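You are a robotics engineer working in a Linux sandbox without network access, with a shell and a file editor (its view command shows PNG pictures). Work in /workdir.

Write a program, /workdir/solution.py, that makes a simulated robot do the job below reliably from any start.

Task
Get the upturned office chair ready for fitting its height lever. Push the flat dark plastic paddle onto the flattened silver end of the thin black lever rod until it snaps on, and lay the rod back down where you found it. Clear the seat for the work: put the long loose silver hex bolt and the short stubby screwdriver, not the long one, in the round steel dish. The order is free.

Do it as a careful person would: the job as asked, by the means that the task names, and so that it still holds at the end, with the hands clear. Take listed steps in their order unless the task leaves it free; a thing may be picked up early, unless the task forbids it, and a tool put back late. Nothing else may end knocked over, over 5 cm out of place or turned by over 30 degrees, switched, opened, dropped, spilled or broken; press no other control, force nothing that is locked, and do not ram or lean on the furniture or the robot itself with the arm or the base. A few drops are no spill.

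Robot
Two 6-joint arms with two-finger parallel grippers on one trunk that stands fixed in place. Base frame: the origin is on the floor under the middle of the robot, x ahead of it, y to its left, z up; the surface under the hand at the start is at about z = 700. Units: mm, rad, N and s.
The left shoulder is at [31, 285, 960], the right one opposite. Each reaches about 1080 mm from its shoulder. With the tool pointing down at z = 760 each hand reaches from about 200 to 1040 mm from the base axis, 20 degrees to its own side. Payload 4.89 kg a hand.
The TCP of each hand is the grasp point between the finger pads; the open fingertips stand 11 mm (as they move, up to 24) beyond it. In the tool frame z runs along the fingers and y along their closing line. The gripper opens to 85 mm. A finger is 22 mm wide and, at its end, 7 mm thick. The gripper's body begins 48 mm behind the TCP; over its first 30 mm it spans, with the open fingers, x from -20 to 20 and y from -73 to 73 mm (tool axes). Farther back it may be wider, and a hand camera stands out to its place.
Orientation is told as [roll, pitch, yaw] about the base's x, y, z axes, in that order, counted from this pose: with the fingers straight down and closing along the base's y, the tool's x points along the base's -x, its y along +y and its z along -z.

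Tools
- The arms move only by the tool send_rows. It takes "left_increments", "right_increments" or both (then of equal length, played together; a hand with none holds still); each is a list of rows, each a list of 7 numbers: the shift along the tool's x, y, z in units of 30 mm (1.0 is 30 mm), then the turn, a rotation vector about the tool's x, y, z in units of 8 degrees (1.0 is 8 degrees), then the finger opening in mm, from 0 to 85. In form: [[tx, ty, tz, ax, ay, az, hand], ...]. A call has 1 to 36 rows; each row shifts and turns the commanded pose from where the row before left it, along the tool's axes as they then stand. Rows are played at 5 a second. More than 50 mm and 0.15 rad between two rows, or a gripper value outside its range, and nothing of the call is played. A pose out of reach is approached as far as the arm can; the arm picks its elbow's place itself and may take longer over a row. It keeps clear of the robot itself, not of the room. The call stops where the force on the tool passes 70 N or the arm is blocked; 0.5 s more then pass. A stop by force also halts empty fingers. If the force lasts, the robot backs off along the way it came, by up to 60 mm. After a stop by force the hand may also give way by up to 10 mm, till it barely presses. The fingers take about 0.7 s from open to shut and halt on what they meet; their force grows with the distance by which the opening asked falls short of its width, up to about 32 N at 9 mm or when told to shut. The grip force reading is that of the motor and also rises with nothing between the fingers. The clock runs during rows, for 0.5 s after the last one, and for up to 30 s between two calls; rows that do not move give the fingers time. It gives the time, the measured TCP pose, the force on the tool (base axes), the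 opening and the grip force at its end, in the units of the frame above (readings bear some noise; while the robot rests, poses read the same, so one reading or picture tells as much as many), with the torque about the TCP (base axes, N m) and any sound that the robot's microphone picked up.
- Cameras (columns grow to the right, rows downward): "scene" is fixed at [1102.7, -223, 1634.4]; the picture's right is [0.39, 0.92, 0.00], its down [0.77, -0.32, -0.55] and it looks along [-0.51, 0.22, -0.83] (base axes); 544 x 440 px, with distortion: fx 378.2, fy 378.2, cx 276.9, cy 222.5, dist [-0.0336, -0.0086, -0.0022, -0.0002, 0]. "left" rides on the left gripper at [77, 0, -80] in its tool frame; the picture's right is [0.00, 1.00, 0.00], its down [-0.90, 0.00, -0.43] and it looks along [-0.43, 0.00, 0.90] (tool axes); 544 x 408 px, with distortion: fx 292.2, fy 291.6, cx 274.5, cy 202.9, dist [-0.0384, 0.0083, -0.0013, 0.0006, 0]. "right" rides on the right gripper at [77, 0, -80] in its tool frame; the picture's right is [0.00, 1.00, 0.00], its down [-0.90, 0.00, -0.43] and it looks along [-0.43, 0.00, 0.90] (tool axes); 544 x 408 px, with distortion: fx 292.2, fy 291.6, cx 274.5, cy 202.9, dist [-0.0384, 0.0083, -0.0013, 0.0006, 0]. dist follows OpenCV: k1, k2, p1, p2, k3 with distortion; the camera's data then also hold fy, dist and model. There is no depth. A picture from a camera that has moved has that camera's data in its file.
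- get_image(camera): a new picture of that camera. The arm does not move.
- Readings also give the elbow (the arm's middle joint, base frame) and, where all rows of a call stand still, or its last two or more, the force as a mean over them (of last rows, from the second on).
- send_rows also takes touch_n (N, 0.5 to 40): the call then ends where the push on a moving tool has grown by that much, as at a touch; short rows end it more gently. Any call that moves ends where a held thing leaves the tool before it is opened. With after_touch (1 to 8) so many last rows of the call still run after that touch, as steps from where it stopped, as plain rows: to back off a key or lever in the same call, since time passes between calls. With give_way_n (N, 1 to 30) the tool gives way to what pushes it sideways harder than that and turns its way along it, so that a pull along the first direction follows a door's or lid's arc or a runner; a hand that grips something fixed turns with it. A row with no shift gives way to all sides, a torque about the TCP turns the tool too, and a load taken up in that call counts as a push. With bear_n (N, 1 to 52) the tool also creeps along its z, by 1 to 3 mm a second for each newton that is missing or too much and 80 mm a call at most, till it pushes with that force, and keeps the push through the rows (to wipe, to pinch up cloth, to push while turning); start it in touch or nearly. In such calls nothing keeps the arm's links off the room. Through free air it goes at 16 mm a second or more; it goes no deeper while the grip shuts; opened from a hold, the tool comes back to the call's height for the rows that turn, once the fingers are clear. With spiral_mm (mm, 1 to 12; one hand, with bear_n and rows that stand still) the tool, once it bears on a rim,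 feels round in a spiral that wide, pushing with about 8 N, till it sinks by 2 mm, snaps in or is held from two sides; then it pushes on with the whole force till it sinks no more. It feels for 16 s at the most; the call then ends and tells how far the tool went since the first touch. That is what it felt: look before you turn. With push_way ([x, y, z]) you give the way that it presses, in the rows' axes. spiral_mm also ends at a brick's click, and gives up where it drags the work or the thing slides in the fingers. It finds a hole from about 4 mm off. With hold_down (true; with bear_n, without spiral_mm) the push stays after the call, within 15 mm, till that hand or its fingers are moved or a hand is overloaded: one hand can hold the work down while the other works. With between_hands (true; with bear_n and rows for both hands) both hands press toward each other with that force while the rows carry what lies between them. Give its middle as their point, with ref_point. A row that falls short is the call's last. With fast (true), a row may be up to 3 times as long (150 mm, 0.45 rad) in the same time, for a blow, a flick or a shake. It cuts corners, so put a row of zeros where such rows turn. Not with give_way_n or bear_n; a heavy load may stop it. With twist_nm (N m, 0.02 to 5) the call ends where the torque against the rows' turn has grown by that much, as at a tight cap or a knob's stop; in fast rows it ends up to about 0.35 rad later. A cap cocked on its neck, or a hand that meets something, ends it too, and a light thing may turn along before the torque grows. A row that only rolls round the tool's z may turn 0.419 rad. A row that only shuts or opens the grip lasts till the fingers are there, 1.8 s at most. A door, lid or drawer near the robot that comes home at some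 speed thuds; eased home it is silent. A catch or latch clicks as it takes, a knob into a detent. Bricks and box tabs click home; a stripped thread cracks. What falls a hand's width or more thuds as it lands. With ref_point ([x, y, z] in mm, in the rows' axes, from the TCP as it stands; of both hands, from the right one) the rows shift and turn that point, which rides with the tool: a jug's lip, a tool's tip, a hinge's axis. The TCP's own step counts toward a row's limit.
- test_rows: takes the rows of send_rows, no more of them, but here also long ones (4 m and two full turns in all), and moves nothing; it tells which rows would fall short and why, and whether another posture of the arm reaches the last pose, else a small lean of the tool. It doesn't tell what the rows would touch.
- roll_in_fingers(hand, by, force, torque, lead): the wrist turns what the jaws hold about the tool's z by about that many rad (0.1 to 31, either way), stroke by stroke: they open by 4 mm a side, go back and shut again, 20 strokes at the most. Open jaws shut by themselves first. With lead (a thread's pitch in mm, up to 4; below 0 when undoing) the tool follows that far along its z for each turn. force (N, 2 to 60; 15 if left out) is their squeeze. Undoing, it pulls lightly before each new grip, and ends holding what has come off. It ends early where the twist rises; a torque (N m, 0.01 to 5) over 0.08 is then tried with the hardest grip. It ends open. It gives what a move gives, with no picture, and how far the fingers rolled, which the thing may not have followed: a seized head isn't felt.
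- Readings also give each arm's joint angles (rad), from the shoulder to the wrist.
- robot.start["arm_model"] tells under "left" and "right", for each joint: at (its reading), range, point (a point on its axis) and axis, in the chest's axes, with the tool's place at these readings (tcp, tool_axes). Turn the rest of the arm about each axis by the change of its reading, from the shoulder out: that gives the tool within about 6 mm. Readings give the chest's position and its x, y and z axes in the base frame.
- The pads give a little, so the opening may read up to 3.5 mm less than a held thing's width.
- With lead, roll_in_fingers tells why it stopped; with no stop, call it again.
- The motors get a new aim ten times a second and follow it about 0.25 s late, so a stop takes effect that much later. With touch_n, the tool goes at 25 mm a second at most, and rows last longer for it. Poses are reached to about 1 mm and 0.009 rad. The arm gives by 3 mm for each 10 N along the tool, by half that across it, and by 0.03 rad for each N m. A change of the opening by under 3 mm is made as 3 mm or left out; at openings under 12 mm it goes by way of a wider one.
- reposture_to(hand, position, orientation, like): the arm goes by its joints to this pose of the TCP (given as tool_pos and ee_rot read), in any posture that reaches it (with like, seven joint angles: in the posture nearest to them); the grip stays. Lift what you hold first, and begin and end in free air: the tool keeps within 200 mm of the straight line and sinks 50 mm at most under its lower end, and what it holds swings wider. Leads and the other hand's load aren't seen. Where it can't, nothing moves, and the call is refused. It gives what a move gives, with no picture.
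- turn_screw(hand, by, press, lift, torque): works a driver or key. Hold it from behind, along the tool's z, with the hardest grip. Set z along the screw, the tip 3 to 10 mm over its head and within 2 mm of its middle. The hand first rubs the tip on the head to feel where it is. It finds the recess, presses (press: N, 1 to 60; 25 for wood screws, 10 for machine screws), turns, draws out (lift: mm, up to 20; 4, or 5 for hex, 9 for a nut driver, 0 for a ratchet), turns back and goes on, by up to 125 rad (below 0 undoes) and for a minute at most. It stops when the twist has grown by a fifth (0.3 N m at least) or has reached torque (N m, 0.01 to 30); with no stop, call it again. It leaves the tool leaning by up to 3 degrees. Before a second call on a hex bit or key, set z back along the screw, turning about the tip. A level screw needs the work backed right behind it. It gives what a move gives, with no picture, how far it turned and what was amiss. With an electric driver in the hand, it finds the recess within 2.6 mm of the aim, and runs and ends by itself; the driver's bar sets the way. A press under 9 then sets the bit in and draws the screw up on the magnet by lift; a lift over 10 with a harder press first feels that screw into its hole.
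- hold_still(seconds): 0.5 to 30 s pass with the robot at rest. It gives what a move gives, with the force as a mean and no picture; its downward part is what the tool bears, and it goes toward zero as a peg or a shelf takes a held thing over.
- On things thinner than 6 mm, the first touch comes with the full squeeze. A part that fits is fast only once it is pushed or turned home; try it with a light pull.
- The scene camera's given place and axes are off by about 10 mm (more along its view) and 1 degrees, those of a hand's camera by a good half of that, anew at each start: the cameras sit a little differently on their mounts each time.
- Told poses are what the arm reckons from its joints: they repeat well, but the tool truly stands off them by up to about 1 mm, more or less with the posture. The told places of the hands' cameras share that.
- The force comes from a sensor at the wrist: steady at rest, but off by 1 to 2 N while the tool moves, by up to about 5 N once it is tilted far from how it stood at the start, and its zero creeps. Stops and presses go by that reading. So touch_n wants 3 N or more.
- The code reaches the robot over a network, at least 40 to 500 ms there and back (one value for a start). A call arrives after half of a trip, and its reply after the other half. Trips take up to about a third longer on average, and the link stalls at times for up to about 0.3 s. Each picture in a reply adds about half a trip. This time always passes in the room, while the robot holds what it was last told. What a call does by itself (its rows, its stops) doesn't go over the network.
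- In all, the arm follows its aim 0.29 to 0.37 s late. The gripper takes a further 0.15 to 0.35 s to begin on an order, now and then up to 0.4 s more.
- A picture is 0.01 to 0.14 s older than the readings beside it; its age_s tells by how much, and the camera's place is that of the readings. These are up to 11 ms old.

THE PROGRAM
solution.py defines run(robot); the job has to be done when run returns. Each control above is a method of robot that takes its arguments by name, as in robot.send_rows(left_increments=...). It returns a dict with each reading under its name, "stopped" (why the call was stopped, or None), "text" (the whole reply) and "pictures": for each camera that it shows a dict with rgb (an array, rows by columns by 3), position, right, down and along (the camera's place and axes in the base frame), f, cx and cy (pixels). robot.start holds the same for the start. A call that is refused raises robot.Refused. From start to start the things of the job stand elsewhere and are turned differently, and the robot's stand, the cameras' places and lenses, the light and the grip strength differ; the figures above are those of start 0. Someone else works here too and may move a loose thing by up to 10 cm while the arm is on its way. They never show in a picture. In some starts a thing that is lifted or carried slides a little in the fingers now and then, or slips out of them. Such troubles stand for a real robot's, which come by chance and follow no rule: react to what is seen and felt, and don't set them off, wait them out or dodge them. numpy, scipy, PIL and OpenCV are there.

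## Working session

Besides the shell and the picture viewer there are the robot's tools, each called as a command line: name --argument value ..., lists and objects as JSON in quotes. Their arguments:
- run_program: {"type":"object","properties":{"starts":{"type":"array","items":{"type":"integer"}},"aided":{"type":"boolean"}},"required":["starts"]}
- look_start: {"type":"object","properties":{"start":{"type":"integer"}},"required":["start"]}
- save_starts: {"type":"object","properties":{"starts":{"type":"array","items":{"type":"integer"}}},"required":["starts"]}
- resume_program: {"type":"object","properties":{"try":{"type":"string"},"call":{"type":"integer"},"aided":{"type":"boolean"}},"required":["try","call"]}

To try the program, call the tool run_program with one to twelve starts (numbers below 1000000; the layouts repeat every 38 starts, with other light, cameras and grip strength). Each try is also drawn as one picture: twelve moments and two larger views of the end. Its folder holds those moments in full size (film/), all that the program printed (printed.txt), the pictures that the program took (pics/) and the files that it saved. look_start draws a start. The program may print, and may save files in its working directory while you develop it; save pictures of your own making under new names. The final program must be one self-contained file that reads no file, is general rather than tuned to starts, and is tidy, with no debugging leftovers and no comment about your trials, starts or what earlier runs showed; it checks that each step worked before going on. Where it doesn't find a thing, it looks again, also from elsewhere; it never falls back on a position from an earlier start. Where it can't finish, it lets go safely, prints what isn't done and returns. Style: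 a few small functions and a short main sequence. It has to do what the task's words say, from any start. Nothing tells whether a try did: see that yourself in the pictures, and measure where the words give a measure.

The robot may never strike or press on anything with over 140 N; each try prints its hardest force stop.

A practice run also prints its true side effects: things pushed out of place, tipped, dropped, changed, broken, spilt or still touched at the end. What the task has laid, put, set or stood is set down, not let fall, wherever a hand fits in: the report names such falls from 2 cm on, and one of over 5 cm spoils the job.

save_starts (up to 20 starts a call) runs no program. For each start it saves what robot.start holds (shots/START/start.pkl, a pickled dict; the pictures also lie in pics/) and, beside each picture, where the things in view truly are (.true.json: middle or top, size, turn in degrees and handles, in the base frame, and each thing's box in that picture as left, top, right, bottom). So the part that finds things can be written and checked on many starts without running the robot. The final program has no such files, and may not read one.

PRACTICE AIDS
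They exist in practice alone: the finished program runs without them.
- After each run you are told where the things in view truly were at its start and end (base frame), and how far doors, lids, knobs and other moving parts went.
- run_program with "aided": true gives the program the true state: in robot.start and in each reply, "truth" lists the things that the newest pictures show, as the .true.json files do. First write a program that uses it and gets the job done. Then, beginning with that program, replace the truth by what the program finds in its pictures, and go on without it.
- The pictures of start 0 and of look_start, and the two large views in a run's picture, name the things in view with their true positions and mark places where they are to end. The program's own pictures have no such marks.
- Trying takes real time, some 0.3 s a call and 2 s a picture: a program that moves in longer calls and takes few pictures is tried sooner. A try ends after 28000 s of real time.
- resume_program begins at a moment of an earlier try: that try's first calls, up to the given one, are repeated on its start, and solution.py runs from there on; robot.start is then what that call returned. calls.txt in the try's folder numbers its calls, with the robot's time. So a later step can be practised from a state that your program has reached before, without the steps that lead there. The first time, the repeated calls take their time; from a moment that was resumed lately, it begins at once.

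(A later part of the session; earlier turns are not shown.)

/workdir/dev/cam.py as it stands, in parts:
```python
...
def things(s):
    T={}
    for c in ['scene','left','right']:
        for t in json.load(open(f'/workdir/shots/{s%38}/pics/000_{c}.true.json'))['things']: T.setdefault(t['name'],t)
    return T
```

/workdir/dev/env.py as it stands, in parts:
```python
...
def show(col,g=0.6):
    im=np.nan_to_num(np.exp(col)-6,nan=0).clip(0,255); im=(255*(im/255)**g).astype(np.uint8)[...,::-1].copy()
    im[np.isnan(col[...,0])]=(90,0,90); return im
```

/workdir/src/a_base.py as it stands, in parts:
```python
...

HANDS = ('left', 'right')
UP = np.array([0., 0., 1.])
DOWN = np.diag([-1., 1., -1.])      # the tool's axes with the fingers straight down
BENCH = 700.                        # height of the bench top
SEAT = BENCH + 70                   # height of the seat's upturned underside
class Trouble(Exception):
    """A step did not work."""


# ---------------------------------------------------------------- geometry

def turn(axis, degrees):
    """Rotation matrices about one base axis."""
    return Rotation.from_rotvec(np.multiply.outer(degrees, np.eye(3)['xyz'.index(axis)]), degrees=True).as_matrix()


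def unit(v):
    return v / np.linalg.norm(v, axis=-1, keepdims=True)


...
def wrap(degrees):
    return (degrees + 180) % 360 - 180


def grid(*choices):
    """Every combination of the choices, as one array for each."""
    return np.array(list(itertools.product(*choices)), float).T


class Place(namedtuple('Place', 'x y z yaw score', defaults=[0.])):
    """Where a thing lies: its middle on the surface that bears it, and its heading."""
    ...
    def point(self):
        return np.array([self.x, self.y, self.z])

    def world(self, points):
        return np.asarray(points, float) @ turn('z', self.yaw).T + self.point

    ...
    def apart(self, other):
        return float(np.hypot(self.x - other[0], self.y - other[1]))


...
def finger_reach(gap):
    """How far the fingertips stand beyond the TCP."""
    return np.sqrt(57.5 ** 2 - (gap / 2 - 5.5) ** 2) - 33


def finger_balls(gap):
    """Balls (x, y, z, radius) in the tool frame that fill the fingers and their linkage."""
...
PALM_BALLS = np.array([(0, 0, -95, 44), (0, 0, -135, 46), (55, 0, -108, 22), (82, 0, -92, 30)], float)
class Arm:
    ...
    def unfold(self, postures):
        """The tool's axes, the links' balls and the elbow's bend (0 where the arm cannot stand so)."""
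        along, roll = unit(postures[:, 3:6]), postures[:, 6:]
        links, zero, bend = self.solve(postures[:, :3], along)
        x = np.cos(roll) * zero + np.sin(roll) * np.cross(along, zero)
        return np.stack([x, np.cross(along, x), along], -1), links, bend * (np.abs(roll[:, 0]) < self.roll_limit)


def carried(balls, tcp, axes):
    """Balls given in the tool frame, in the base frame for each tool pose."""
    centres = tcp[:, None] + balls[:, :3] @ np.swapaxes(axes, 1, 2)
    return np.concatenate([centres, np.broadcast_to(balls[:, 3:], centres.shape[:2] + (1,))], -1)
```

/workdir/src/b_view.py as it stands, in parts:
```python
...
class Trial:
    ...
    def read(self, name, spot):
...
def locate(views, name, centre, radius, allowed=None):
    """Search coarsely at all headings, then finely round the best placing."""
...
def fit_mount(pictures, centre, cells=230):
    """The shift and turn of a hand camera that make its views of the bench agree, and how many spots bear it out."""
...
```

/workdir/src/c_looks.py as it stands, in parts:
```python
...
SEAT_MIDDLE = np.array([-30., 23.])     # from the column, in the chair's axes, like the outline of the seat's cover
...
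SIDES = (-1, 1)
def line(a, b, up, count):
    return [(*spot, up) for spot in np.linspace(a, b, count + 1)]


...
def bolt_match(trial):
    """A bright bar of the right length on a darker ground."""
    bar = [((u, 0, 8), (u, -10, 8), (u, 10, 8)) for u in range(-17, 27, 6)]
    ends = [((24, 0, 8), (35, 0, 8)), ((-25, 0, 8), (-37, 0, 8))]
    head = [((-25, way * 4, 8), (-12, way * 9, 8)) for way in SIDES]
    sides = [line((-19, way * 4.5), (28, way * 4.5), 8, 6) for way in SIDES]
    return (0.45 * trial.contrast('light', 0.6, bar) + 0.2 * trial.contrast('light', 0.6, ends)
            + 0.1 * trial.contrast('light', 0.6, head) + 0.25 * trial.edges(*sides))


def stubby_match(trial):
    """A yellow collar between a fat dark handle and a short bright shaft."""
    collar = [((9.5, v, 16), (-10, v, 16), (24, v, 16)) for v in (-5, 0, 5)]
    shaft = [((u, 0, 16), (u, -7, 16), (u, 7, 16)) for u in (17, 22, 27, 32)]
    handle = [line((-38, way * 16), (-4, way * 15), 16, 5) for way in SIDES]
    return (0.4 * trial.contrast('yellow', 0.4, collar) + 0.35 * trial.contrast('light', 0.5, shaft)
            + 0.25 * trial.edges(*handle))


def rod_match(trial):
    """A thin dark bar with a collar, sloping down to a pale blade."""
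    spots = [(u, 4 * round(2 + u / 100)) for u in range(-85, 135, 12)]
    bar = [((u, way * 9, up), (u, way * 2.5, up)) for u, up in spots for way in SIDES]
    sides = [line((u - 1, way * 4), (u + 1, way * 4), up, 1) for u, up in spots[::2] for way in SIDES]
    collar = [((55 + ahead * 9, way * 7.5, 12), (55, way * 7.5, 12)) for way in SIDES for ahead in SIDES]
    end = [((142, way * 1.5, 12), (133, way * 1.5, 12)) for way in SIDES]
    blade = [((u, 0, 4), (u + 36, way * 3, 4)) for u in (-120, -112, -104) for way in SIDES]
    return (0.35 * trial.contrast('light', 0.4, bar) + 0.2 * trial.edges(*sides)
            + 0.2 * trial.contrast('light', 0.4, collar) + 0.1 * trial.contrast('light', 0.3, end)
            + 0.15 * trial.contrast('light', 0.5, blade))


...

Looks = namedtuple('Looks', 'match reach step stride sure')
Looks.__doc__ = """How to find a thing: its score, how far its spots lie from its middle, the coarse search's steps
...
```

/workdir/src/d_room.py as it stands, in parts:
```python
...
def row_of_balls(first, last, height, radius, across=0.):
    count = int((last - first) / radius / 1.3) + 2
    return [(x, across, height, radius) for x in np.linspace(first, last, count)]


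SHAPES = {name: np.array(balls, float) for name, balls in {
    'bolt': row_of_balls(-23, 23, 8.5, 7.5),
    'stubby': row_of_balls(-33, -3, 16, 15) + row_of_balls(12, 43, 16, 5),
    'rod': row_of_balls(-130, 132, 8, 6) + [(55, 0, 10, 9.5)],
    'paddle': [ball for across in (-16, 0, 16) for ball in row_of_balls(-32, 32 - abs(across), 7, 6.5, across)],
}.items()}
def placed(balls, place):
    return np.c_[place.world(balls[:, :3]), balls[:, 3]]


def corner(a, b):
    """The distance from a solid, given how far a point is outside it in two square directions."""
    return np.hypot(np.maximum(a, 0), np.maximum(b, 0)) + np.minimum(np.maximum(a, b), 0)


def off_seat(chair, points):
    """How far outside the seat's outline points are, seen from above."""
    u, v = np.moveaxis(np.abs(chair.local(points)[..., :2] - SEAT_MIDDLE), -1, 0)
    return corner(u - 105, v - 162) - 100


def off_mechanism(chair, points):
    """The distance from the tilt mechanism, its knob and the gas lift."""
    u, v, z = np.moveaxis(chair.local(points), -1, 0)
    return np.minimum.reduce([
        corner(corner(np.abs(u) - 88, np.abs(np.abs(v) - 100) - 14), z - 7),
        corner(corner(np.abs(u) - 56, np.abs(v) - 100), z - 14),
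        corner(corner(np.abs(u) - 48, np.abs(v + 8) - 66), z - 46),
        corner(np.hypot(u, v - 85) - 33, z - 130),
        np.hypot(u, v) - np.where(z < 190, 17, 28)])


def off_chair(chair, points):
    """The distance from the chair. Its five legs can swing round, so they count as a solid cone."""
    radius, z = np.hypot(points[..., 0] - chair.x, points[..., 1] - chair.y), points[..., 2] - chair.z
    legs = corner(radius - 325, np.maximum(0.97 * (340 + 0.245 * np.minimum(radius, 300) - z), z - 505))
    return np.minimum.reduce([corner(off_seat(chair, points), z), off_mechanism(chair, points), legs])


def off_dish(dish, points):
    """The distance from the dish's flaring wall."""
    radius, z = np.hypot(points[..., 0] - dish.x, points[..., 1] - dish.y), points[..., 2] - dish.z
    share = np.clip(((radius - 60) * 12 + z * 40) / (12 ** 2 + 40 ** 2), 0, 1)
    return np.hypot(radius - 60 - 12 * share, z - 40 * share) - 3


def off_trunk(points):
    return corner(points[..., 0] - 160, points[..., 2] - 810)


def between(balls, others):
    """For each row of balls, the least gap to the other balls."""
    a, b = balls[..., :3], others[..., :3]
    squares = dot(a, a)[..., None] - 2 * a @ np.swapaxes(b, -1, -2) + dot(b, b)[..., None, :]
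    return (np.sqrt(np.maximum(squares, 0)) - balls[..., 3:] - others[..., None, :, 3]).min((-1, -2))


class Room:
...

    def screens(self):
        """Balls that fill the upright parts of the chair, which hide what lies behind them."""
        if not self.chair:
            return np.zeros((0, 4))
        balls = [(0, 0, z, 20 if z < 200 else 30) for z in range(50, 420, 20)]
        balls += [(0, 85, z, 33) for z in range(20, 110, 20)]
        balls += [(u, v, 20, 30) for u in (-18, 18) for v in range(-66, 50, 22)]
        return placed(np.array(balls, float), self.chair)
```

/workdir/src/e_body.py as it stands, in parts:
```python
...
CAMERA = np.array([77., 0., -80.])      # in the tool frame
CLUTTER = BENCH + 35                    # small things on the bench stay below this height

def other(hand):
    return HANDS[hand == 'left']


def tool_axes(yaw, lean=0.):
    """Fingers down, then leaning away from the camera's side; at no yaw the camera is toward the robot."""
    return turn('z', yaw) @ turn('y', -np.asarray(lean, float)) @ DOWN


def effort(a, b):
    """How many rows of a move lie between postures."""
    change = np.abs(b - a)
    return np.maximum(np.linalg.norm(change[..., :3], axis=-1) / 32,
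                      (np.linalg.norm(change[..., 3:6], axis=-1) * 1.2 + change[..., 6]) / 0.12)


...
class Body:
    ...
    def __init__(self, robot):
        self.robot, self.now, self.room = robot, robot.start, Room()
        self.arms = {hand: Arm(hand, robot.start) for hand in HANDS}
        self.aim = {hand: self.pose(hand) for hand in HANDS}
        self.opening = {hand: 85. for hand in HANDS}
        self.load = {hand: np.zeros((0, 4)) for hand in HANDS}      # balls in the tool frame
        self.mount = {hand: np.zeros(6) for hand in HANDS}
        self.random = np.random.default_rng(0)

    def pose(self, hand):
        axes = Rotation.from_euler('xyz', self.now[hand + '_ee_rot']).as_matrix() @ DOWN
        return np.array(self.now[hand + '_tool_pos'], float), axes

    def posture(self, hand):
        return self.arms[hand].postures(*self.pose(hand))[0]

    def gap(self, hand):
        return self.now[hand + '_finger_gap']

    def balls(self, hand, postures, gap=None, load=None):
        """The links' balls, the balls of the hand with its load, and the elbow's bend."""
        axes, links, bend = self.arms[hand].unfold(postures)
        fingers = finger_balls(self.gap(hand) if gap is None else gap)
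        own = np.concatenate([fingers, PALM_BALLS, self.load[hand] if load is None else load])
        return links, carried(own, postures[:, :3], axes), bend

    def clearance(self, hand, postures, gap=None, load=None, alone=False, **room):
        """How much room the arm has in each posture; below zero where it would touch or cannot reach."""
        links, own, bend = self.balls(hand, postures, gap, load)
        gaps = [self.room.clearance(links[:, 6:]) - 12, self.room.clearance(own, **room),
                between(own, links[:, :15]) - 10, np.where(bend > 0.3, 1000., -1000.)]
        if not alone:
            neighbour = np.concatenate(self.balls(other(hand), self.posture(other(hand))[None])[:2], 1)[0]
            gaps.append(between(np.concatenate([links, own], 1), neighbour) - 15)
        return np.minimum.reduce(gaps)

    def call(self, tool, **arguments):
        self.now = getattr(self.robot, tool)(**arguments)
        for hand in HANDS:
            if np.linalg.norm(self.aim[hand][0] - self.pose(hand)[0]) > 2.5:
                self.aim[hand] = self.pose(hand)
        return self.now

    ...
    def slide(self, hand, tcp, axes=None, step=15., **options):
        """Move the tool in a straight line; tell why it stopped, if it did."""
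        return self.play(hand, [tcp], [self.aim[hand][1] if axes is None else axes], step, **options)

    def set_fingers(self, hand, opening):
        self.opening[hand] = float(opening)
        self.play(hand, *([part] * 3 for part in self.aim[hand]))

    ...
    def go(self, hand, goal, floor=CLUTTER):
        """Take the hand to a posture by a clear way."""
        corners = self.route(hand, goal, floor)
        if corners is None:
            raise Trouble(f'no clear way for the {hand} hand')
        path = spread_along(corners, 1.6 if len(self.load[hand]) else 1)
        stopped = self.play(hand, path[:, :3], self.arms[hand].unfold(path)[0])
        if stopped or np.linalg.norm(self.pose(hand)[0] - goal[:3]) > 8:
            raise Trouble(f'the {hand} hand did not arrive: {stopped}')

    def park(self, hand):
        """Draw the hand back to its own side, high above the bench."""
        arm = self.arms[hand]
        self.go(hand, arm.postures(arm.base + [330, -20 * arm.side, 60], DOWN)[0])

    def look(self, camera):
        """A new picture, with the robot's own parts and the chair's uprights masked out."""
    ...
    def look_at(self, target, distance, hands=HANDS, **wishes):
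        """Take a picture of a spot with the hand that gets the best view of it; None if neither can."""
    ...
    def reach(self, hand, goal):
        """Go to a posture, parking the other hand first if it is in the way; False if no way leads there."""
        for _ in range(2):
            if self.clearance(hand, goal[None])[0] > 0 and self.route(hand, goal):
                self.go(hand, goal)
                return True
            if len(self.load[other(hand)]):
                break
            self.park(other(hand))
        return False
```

View /workdir/v/m.png

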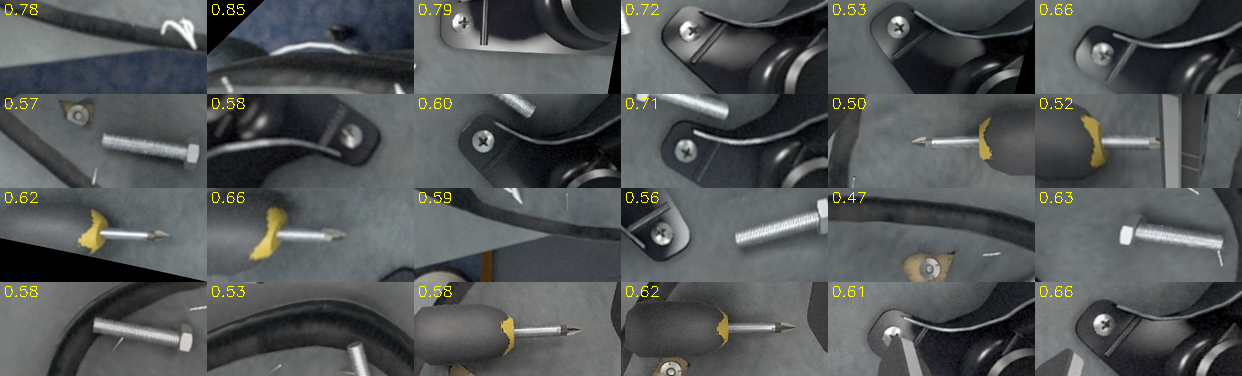

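```bash
cd /workdir && python3 - <<'E'
s=open('src/c_looks.py').read()
s=s.replace('''    bar = [((u, 0, 8), (u, -10, 8), (u, 10, 8)) for u in range(-17, 27, 6)]
    ends = [((24, 0, 8), (35, 0, 8)), ((-25, 0, 8), (-37, 0, 8))]''','''    bar = [((u, 0, up), (u, -10, up), (u, 10, up)) for u, up in zip(range(-17, 27, 6), [8] * 4 + [5] * 4)]
    ends = [((24, 0, 5), (35, 0, 5)), ((-25, 0, 8), (-37, 0, 8))]''')
s=s.replace('''    collar = [((9.5, v, 16), (-10, v, 16), (24, v, 16)) for v in (-5, 0, 5)]
    shaft = [((u, 0, 16), (u, -7, 16), (u, 7, 16)) for u in (17, 22, 27, 32)]
    handle = [line((-38, way * 16), (-4, way * 15), 16, 5) for way in SIDES]''','''    collar = [((8, v, 14), (-10, v, 14), (24, v, 14)) for v in (-5, 0, 5)]
    shaft = [((u, 0, 14), (u, -7, 14), (u, 7, 14)) for u in (16, 21, 26, 31)]
    handle = [line((-39, way * 16), (-5, way * 15), 16, 5) for way in SIDES]''')
s=s.replace("((55 + ahead * 9, way * 7.5, 12), (55, way * 7.5, 12))","((52 + ahead * 9, way * 7.5, 12), (52, way * 7.5, 12))")
s=s[:s.index("Looks = namedtuple")]+'''Looks = namedtuple('Looks', 'match reach step stride sure distance slant')
Looks.__doc__ = """How to find a thing: its score, how far its spots lie from its middle, the coarse search's steps
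in place and heading, the score that proves it, and the distance and slant from which it shows best."""
LOOKS = {'chair': Looks(chair_match, 380, 8., 5, 0.3, 300, 0),
         'dish': Looks(dish_match, 95, 3., 360, 0.6, 260, 10),
         'bolt': Looks(bolt_match, 40, 2., 9, 0.75, 190, 0),
         'stubby': Looks(stubby_match, 45, 2., 9, 0.72, 190, 0),
         'rod': Looks(rod_match, 145, 3., 3, 0.68, 260, 0),
         'paddle': Looks(paddle_match, 50, 2., 9, 0.55, 190, 25)}
'''
open('src/c_looks.py','w').write(s)

s=open('src/d_room.py').read()
s=s.replace("[(55, 0, 10, 9.5)]","[(52, 0, 10, 9.5)]")
s=s.replace("'rod': row_of_balls(-130, 132, 8, 6)","'rod': row_of_balls(-130, 132, 8, 4.5)")
s=s.replace("'bolt': row_of_balls(-23, 23, 8.5, 7.5)","'bolt': row_of_balls(-16, 24, 6, 5) + [(-24, 0, 9, 9)]")
s=s.replace("corner(corner(np.abs(u) - 88, np.abs(np.abs(v) - 100) - 14), z - 7)","corner(corner(np.abs(u) - 89, np.abs(np.abs(v - 5) - 100) - 15), z - 7)")
s=s.replace("corner(corner(np.abs(u) - 56, np.abs(v) - 100), z - 14)","corner(corner(np.abs(u) - 56, np.abs(v - 5) - 100), z - 14)")
s=s.replace('''    return np.minimum.reduce([corner(off_seat(chair, points), z), off_mechanism(chair, points), legs])''','''    return np.minimum.reduce([corner(off_seat(chair, points), z + give), off_mechanism(chair, points), legs])''')
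s=s.replace("def off_chair(chair, points):","def off_chair(chair, points, give):")
s=s.replace('''    share = np.clip(((radius - 60) * 12 + z * 40) / (12 ** 2 + 40 ** 2), 0, 1)
    return np.hypot(radius - 60 - 12 * share, z - 40 * share) - 3''','''    share = np.clip(z / 40, 0, 1)
    return np.hypot(radius - 66 - 7 * share, z - 40 * share) - 3''')
a=s.index("    def clearance(self"); b=s.index("    def screens")
s=s[:a]+'''    def clearance(self, balls, floor=BENCH, give=0., ignore=None):
        """For each row of balls, the least gap to anything known; bench and seat count as lower by give."""
        points = balls[..., :3]
        distances = [points[..., 2] - floor + give, off_trunk(points)]
        if self.chair:
            distances.append(off_chair(self.chair, points, give))
        if 'dish' in self.things:
            distances.append(off_dish(self.things['dish'], points))
        gaps = [(np.minimum.reduce(distances) - balls[..., 3]).min(-1)]
        gaps += [between(balls, placed(SHAPES[name], place)) for name, place in self.things.items()
                 if name in SHAPES and name != ignore]
        return np.minimum.reduce(gaps)

    def supports(self, name):
        """The heights at which a thing may lie, each with a test of where."""
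        def on_seat(points):
            return (off_seat(self.chair, points) < -10) & (off_mechanism(self.chair, points + 8 * UP) > 3)

        def on_bench(points):
            others = [placed(SHAPES[key], place) for key, place in self.things.items() if key in SHAPES and key != name]
            free = [np.linalg.norm(points - ball[:3], axis=-1) > 14 for ball in itertools.chain(*others)]
            return np.logical_and.reduce([off_seat(self.chair, points) > 0] + free)

        return [(SEAT, on_seat), (BENCH, on_bench)] if name in FOR_THE_DISH else [(BENCH, on_bench)]

'''+s[b:]
open('src/d_room.py','w').write(s)
s=open('src/a_base.py').read()
s=s.replace("HANDS = ('left', 'right')\n","HANDS = ('left', 'right')\nFOR_THE_DISH = ('bolt', 'stubby')\n")
open('src/a_base.py','w').write(s)

s=open('src/e_body.py').read()
a=s.index("    def balls(self"); b=s.index("    def call(self")
s=s[:a]+'''    def balls(self, hand, postures, gap=None, load=None):
        """The links' balls, the balls of the palm, the fingers and their load, and the elbow's bend."""
        axes, links, bend = self.arms[hand].unfold(postures)
        fingers = finger_balls(self.gap(hand) if gap is None else gap)
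        own = np.concatenate([PALM_BALLS, fingers, self.load[hand] if load is None else load])
        return links, carried(own, postures[:, :3], axes), bend

    def clearance(self, hand, postures, gap=None, load=None, alone=False, floor=BENCH, **fingers):
        """How much room the arm has in each posture; below zero where it would touch or cannot reach."""
        links, own, bend = self.balls(hand, postures, gap, load)
        palm, rest = np.split(own, [len(PALM_BALLS)], 1)
        gaps = [self.room.clearance(links[:, 6:], floor) - 12, self.room.clearance(palm, floor) - 4,
                self.room.clearance(rest, floor, **fingers), between(own, links[:, :15]) - 10,
                np.where(bend > 0.3, 1000., -1000.)]
        if not alone:
            neighbour = np.concatenate(self.balls(other(hand), self.posture(other(hand))[None])[:2], 1)[0]
            gaps.append(between(np.concatenate([links, own], 1), neighbour) - 15)
        return np.minimum.reduce(gaps)

'''+s[b:]
open('src/e_body.py','w').write(s)
E
cat > src/f_find.py <<'E'


# ---------------------------------------------------------------- finding things

def find_chair(body):
    """Draw both hands back and look ahead for the chair, whose legs reach out over the bench."""
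    views = []
    for height, yaw in ((1150, 10), (1250, -10)):
        for hand, arm in body.arms.items():
            body.go(hand, arm.postures([430, -230 * arm.side, height], tool_axes(yaw * arm.side, 35))[0])
        views += [body.look(hand) for hand in HANDS]
        chair = locate(views, 'chair', [1000, 0, SEAT], 500)
        if chair.score > LOOKS['chair'].sure:
            body.room.chair = chair
            return
    raise Trouble('the chair is not to be seen')


def calibrate(body, hand):
    """Learn how a hand's camera sits on its mount, from views of the bench before the chair."""
    chair = body.room.chair
    way = unit((body.arms[hand].base - chair.point) * [1, 1, 0])
    ahead = np.degrees(np.arctan2(-way[1], -way[0]))
    body.park(other(hand))
    for aside in (0, -160, 160):
        spot = np.r_[chair.point[:2], BENCH] + 500 * way + aside * body.arms[hand].side * np.cross(UP, way)
        views = [body.look_at(spot, distance, [hand], slant=slant, bearing=ahead + yaw)
                 for distance, slant, yaw in ((420, 10, 0), (260, 20, -60), (260, 20, 60), (230, 40, 0))]
        body.mount[hand], spots = fit_mount([view.picture for view in views if view], spot)
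        if spots > 100:
            return
    raise Trouble(f'the {hand} camera shows too little of the bench')


def sight(room, view, name, centre, radius, level=None):
    """The likeliest place of a thing round a spot in one view, on any support or the one at that level."""
    places = [locate([view], name, [centre[0], centre[1], height], radius, allowed)
              for height, allowed in room.supports(name) if level in (None, height)]
    return max(places, key=lambda place: place.score)


def look_round(body, spot, names, slant=15):
    """Take a wide view of a spot and note the things, not yet known, that it seems to show."""
    view = body.look_at(spot, 300 if spot[2] == SEAT else 400, slant=slant)
    for name in names:
        if view and name not in body.room.things:
            place = sight(body.room, view, name, spot, 260, spot[2])
            if place.score > 0.9 * LOOKS[name].sure:
                body.room.things[name] = place
    return view


def survey(body):
    """Find the chair, set up the cameras and take stock of the seat."""
    find_chair(body)
    for hand in HANDS:
        calibrate(body, hand)
    views = [look_round(body, spot, (), 0) for spot in seat_spots(body.room.chair)[:2]]
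    views = [view for view in views if view]
    if views:
        body.room.chair = locate(views, 'chair', body.room.chair.point, 40)
    for name in FOR_THE_DISH:
        places = [sight(body.room, view, name, body.room.chair.world([*SEAT_MIDDLE, 0]), 280, SEAT) for view in views]
        places = [place for place in places if place.score > 0.9 * LOOKS[name].sure]
        if places:
            body.room.things[name] = max(places, key=lambda place: place.score)


def seat_spots(chair):
    """The seat's quarters, the nearer ones first."""
    spots = chair.world([(*(SEAT_MIDDLE + (ahead * 80, way * 120)), 0) for ahead in SIDES for way in SIDES])
    return sorted(spots, key=lambda spot: (spot - chair.point) @ unit(chair.point * [1, 1, 0]))


def search_spots(body, name):
    """Where to look for a thing, in the order of likelihood."""
    chair, last = body.room.chair, body.room.things.get(name)
    bench = [np.array([x, y, BENCH]) for x in (550, 750, 380) for y in (-130, 230, -380, 450)]
    spots = [spot for spot in bench if off_seat(chair, spot) > 40]
    if name in FOR_THE_DISH:
        spots = seat_spots(chair) + spots
    return [last.point] + sorted(spots, key=last.apart) if last else spots


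def look_closely(body, name):
    """Prove a thing's noted place by a close look, following it if it has moved; else forget the place."""
    looks, guess = LOOKS[name], body.room.things[name]
    for slant in (looks.slant, looks.slant + 20, looks.slant):
        view = body.look_at(guess.point, looks.distance, slant=slant)
        place = sight(body.room, view, name, guess, 130, guess.z) if view else guess._replace(score=0)
        if place.score > looks.sure and place.apart(guess) < 40:
            body.room.things[name] = place
            return place
        if place.score < 0.8 * looks.sure:
            break
        guess = place
    del body.room.things[name]
    return None


def find(body, name):
    """Where a thing lies now. Looks where it was last seen, then everywhere, then again from other angles."""
    spots = search_spots(body, name)
    if name in body.room.things and (place := look_closely(body, name)):
        return place
    for slant, spot in itertools.product((15, 35), spots):
        look_round(body, spot, {name, 'dish', 'rod', 'paddle'} if spot[2] == BENCH else {name}, slant)
        if name in body.room.things and (place := look_closely(body, name)):
            return place
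    raise Missing(f'the {name} is not to be seen')
E
cat > src/g_grasp.py <<'E'


# ---------------------------------------------------------------- picking up and setting down

Hold = namedtuple('Hold', 'along up width opening heading cost')
Hold.__doc__ = """Where on a thing the pads close, its width there, the opening that clears it, and the way across."""
HOLDS = {'bolt': [Hold(1, 6.7, 10, 28, 0, 0), Hold(0, 6, 58, 76, 90, 30)],
         'stubby': [Hold(-20, 15, 32, 52, 0, 0)],
         'rod': [Hold(-20, 7.2, 8, 30, 0, 0)],
         'paddle': [Hold(-12, 7, 46, 66, 0, 0)]}
TIP_GAP = 1.5       # between the fingertips and the surface under them
TOUCH = 6.          # the push that counts as a touch
GIVE = 30.          # leaves the surface under the fingers out of their clearance


class Grasp(namedtuple('Grasp', 'name hand hold tcp axes skew hover cost')):
    """The tool's pose in a thing's own frame. The closing fingers turn the thing by skew."""

    def tool(self, place):
        """The tool's pose on the thing as it lies at a place."""
        pivot = np.array([self.hold.along, 0, 0])
        spin = turn('z', place.yaw + self.skew)
        return place.world(pivot) + (self.tcp - pivot) @ spin.T, spin @ self.axes

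    @property
    def load(self):
        """The thing's balls in the tool frame."""
        balls = SHAPES[self.name]
        return np.c_[(balls[:, :3] - self.tcp) @ self.axes, balls[:, 3]]


def pad_poses(hold, flips, leans, rolls):
    """Tool poses in a thing's frame that set the pads as low as they can go, and how far they then reach past it."""
    axes = turn('z', hold.heading + flips) @ turn('x', rolls) @ tool_axes(0, leans)
    slope = np.abs(axes[:, 2])
    aside = 7 * np.minimum(slope[:, 0] / 0.5, 1)
    contact = np.max([finger_reach(gap) - (hold.up - TIP_GAP - (11 - aside) * slope[:, 0] - (gap / 2 + 7) * slope[:, 1])
                      / slope[:, 2] for gap in (hold.width, hold.opening)], 0)
    pad = np.stack([-np.sign(axes[:, 2, 0]) * aside, 0 * aside, contact], -1)
    return [hold.along, 0, hold.up] - np.einsum('nij,nj->ni', axes, pad), axes, finger_reach(hold.width) - contact


def tightness(clearance):
    """The cost of having only this much room."""
    return np.where(clearance > 0, 4 * np.maximum(14 - clearance, 0), np.inf)


def grasps(body, name, place, leans=range(-60, 61, 10), rolls=(0, -10, 10, -20, 20), skews=(0, -12, 12, -24, 24)):
    """The ways to take a thing that lies at a place, best first."""
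    found = []
    for hand, hold, skew in itertools.product(HANDS, HOLDS[name], skews):
        flips, lean, roll = grid((0, 180), leans, rolls)
        tcps, axes, depth = pad_poses(hold, flips, lean, roll)
        tcps, axes, depth, lean, roll = (part[depth > 2] for part in (tcps, axes, depth, lean, roll))
        points, frames = Grasp(name, hand, hold, tcps, axes, skew, 0, 0).tool(place)

        def room(shift):
            postures = body.arms[hand].postures(points + shift, frames)
            return body.clearance(hand, postures, hold.opening, NO_LOAD, alone=True, give=GIVE, ignore=name)

        near = np.minimum.reduce([room(0), room(25 * UP)] + [room(-back * frames[:, :, 2]) for back in (20, 45)])
        hover = np.where(np.minimum(room(-70 * frames[:, :, 2]), room(-90 * frames[:, :, 2])) > 10, 90, 45)
        costs = (hold.cost + tightness(near) + 0.4 * np.abs(lean) + np.abs(roll) + abs(skew) + 0.1 * (90 - hover)
                 + 6 * np.maximum(5 - depth, 0) + 0.15 * effort(body.posture(hand), body.arms[hand].postures(points, frames)))
        found += [Grasp(name, hand, hold, tcps[i], axes[i], skew, hover[i], costs[i]) for i in np.flatnonzero(near > 0)]
    return sorted(found, key=lambda grasp: grasp.cost)


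def check_hold(body, grasp):
    if not grasp.hold.width - 5 < body.gap(grasp.hand) < grasp.hold.width + 11:
        raise Trouble(f'the {grasp.name} is not between the fingers')


def pick_up(body, grasp):
    """Hover over a thing, see that it still lies there, grip it and lift it. Gives the place where it lay."""
    name, hand, place = grasp.name, grasp.hand, body.room.things[grasp.name]
    tcp, axes = grasp.tool(place)
    if not body.reach(hand, body.arms[hand].postures(tcp - grasp.hover * axes[:, 2], axes)[0]):
        raise Trouble(f'no clear way to the {name}')
    seen = sight(body.room, body.look(hand), name, place, 30, place.z)
    if seen.score < 0.8 * LOOKS[name].sure or seen.apart(place) > 10 or abs(wrap(seen.yaw - place.yaw)) > 12:
        raise Trouble(f'the {name} has moved')
    tcp, axes = grasp.tool(place)
    body.set_fingers(hand, grasp.hold.opening)
    if body.slide(hand, tcp - 20 * axes[:, 2], axes, touch_n=TOUCH) or body.slide(hand, tcp, step=2.5, touch_n=TOUCH):
        if np.linalg.norm(body.pose(hand)[0] - tcp) > 4:
            raise Trouble(f'something is in the way of the fingers at the {name}')
        body.slide(hand, body.pose(hand)[0] + TIP_GAP * UP)
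    body.set_fingers(hand, 0)
    check_hold(body, grasp)
    body.held[hand] = grasp
    del body.room.things[name]
    body.slide(hand, body.aim[hand][0] + 25 * UP, step=6.)
    check_hold(body, grasp)
    return place


def let_go(body, hand):
    """Open the fingers a little, draw them back the way they point, and open them wide."""
    grasp = body.held[hand]
    tcp, axes = body.pose(hand)
    if grasp:
        heading = axes @ grasp.axes.T
        x, y, z = tcp - heading @ grasp.tcp
        level = SEAT if off_seat(body.room.chair, np.array([x, y, z])) < 0 else BENCH
        body.room.things[grasp.name] = Place(x, y, level, np.degrees(np.arctan2(heading[1, 0], heading[0, 0])))
        body.held[hand] = None
    body.set_fingers(hand, min(max(body.gap(hand), grasp.hold.width if grasp else 0) + 14, 85))
    ways = np.array([-70 * axes[:, 2], 70 * UP, -45 * axes[:, 2], 45 * UP, 25 * UP])
    steps = (tcp + np.multiply.outer(ways, [0.3, 0.6, 1]).swapaxes(1, 2)).reshape(-1, 3)
    postures = body.arms[hand].postures(steps, np.tile(axes, (len(steps), 1, 1)))
    room = body.clearance(hand, postures, give=GIVE, ignore=grasp and grasp.name).reshape(-1, 3).min(1)
    body.slide(hand, tcp + ways[np.argmax(np.minimum(room, 6))], step=8.)
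    if body.clearance(hand, body.posture(hand)[None], 85.)[0] > 3:
        body.set_fingers(hand, 85)


def set_down(body, hand, tcp):
    """Lower what the hand holds to where it touches, at about this pose, and let go of it."""
    grasp = body.held[hand]
    touched = (body.slide(hand, tcp + 14 * UP, step=5., touch_n=TOUCH)
               or body.slide(hand, tcp - 12 * UP, step=1.5, touch_n=TOUCH / 1.5))
    check_hold(body, grasp)
    if not touched or body.pose(hand)[0][2] > tcp[2] + 22:
        body.slide(hand, body.pose(hand)[0] + 30 * UP)
        raise Trouble(f'the {grasp.name} did not come to rest where it should')
    body.slide(hand, body.pose(hand)[0] + 0.8 * UP)
    let_go(body, hand)
E
python3 - <<'E'
s=open('/workdir/src/a_base.py').read()
s=s.replace('''    """A step did not work."""
''','''    """A step did not work."""


class Missing(Trouble):
    """A thing is nowhere to be seen."""
''')
open('/workdir/src/a_base.py','w').write(s)
s=open('/workdir/src/e_body.py').read()
s=s.replace("        self.load = {hand: np.zeros((0, 4)) for hand in HANDS}      # balls in the tool frame\n","        self.held = {hand: None for hand in HANDS}      # the grasp on what each hand holds\n")
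s=s.replace('''        own = np.concatenate([PALM_BALLS, fingers, self.load[hand] if load is None else load])
''','''        if load is None:
            load = self.held[hand].load if self.held[hand] else NO_LOAD
        own = np.concatenate([PALM_BALLS, fingers, load])
''')
s=s.replace("1.6 if len(self.load[hand]) else 1","1.6 if self.held[hand] else 1").replace("if len(self.load[other(hand)]):","if self.held[other(hand)]:")
s=s.replace("CLUTTER = BENCH + 35 ","NO_LOAD = np.zeros((0, 4))\nCLUTTER = BENCH + 35 ")
open('/workdir/src/e_body.py','w').write(s)
E
```

```text
(no output)
```

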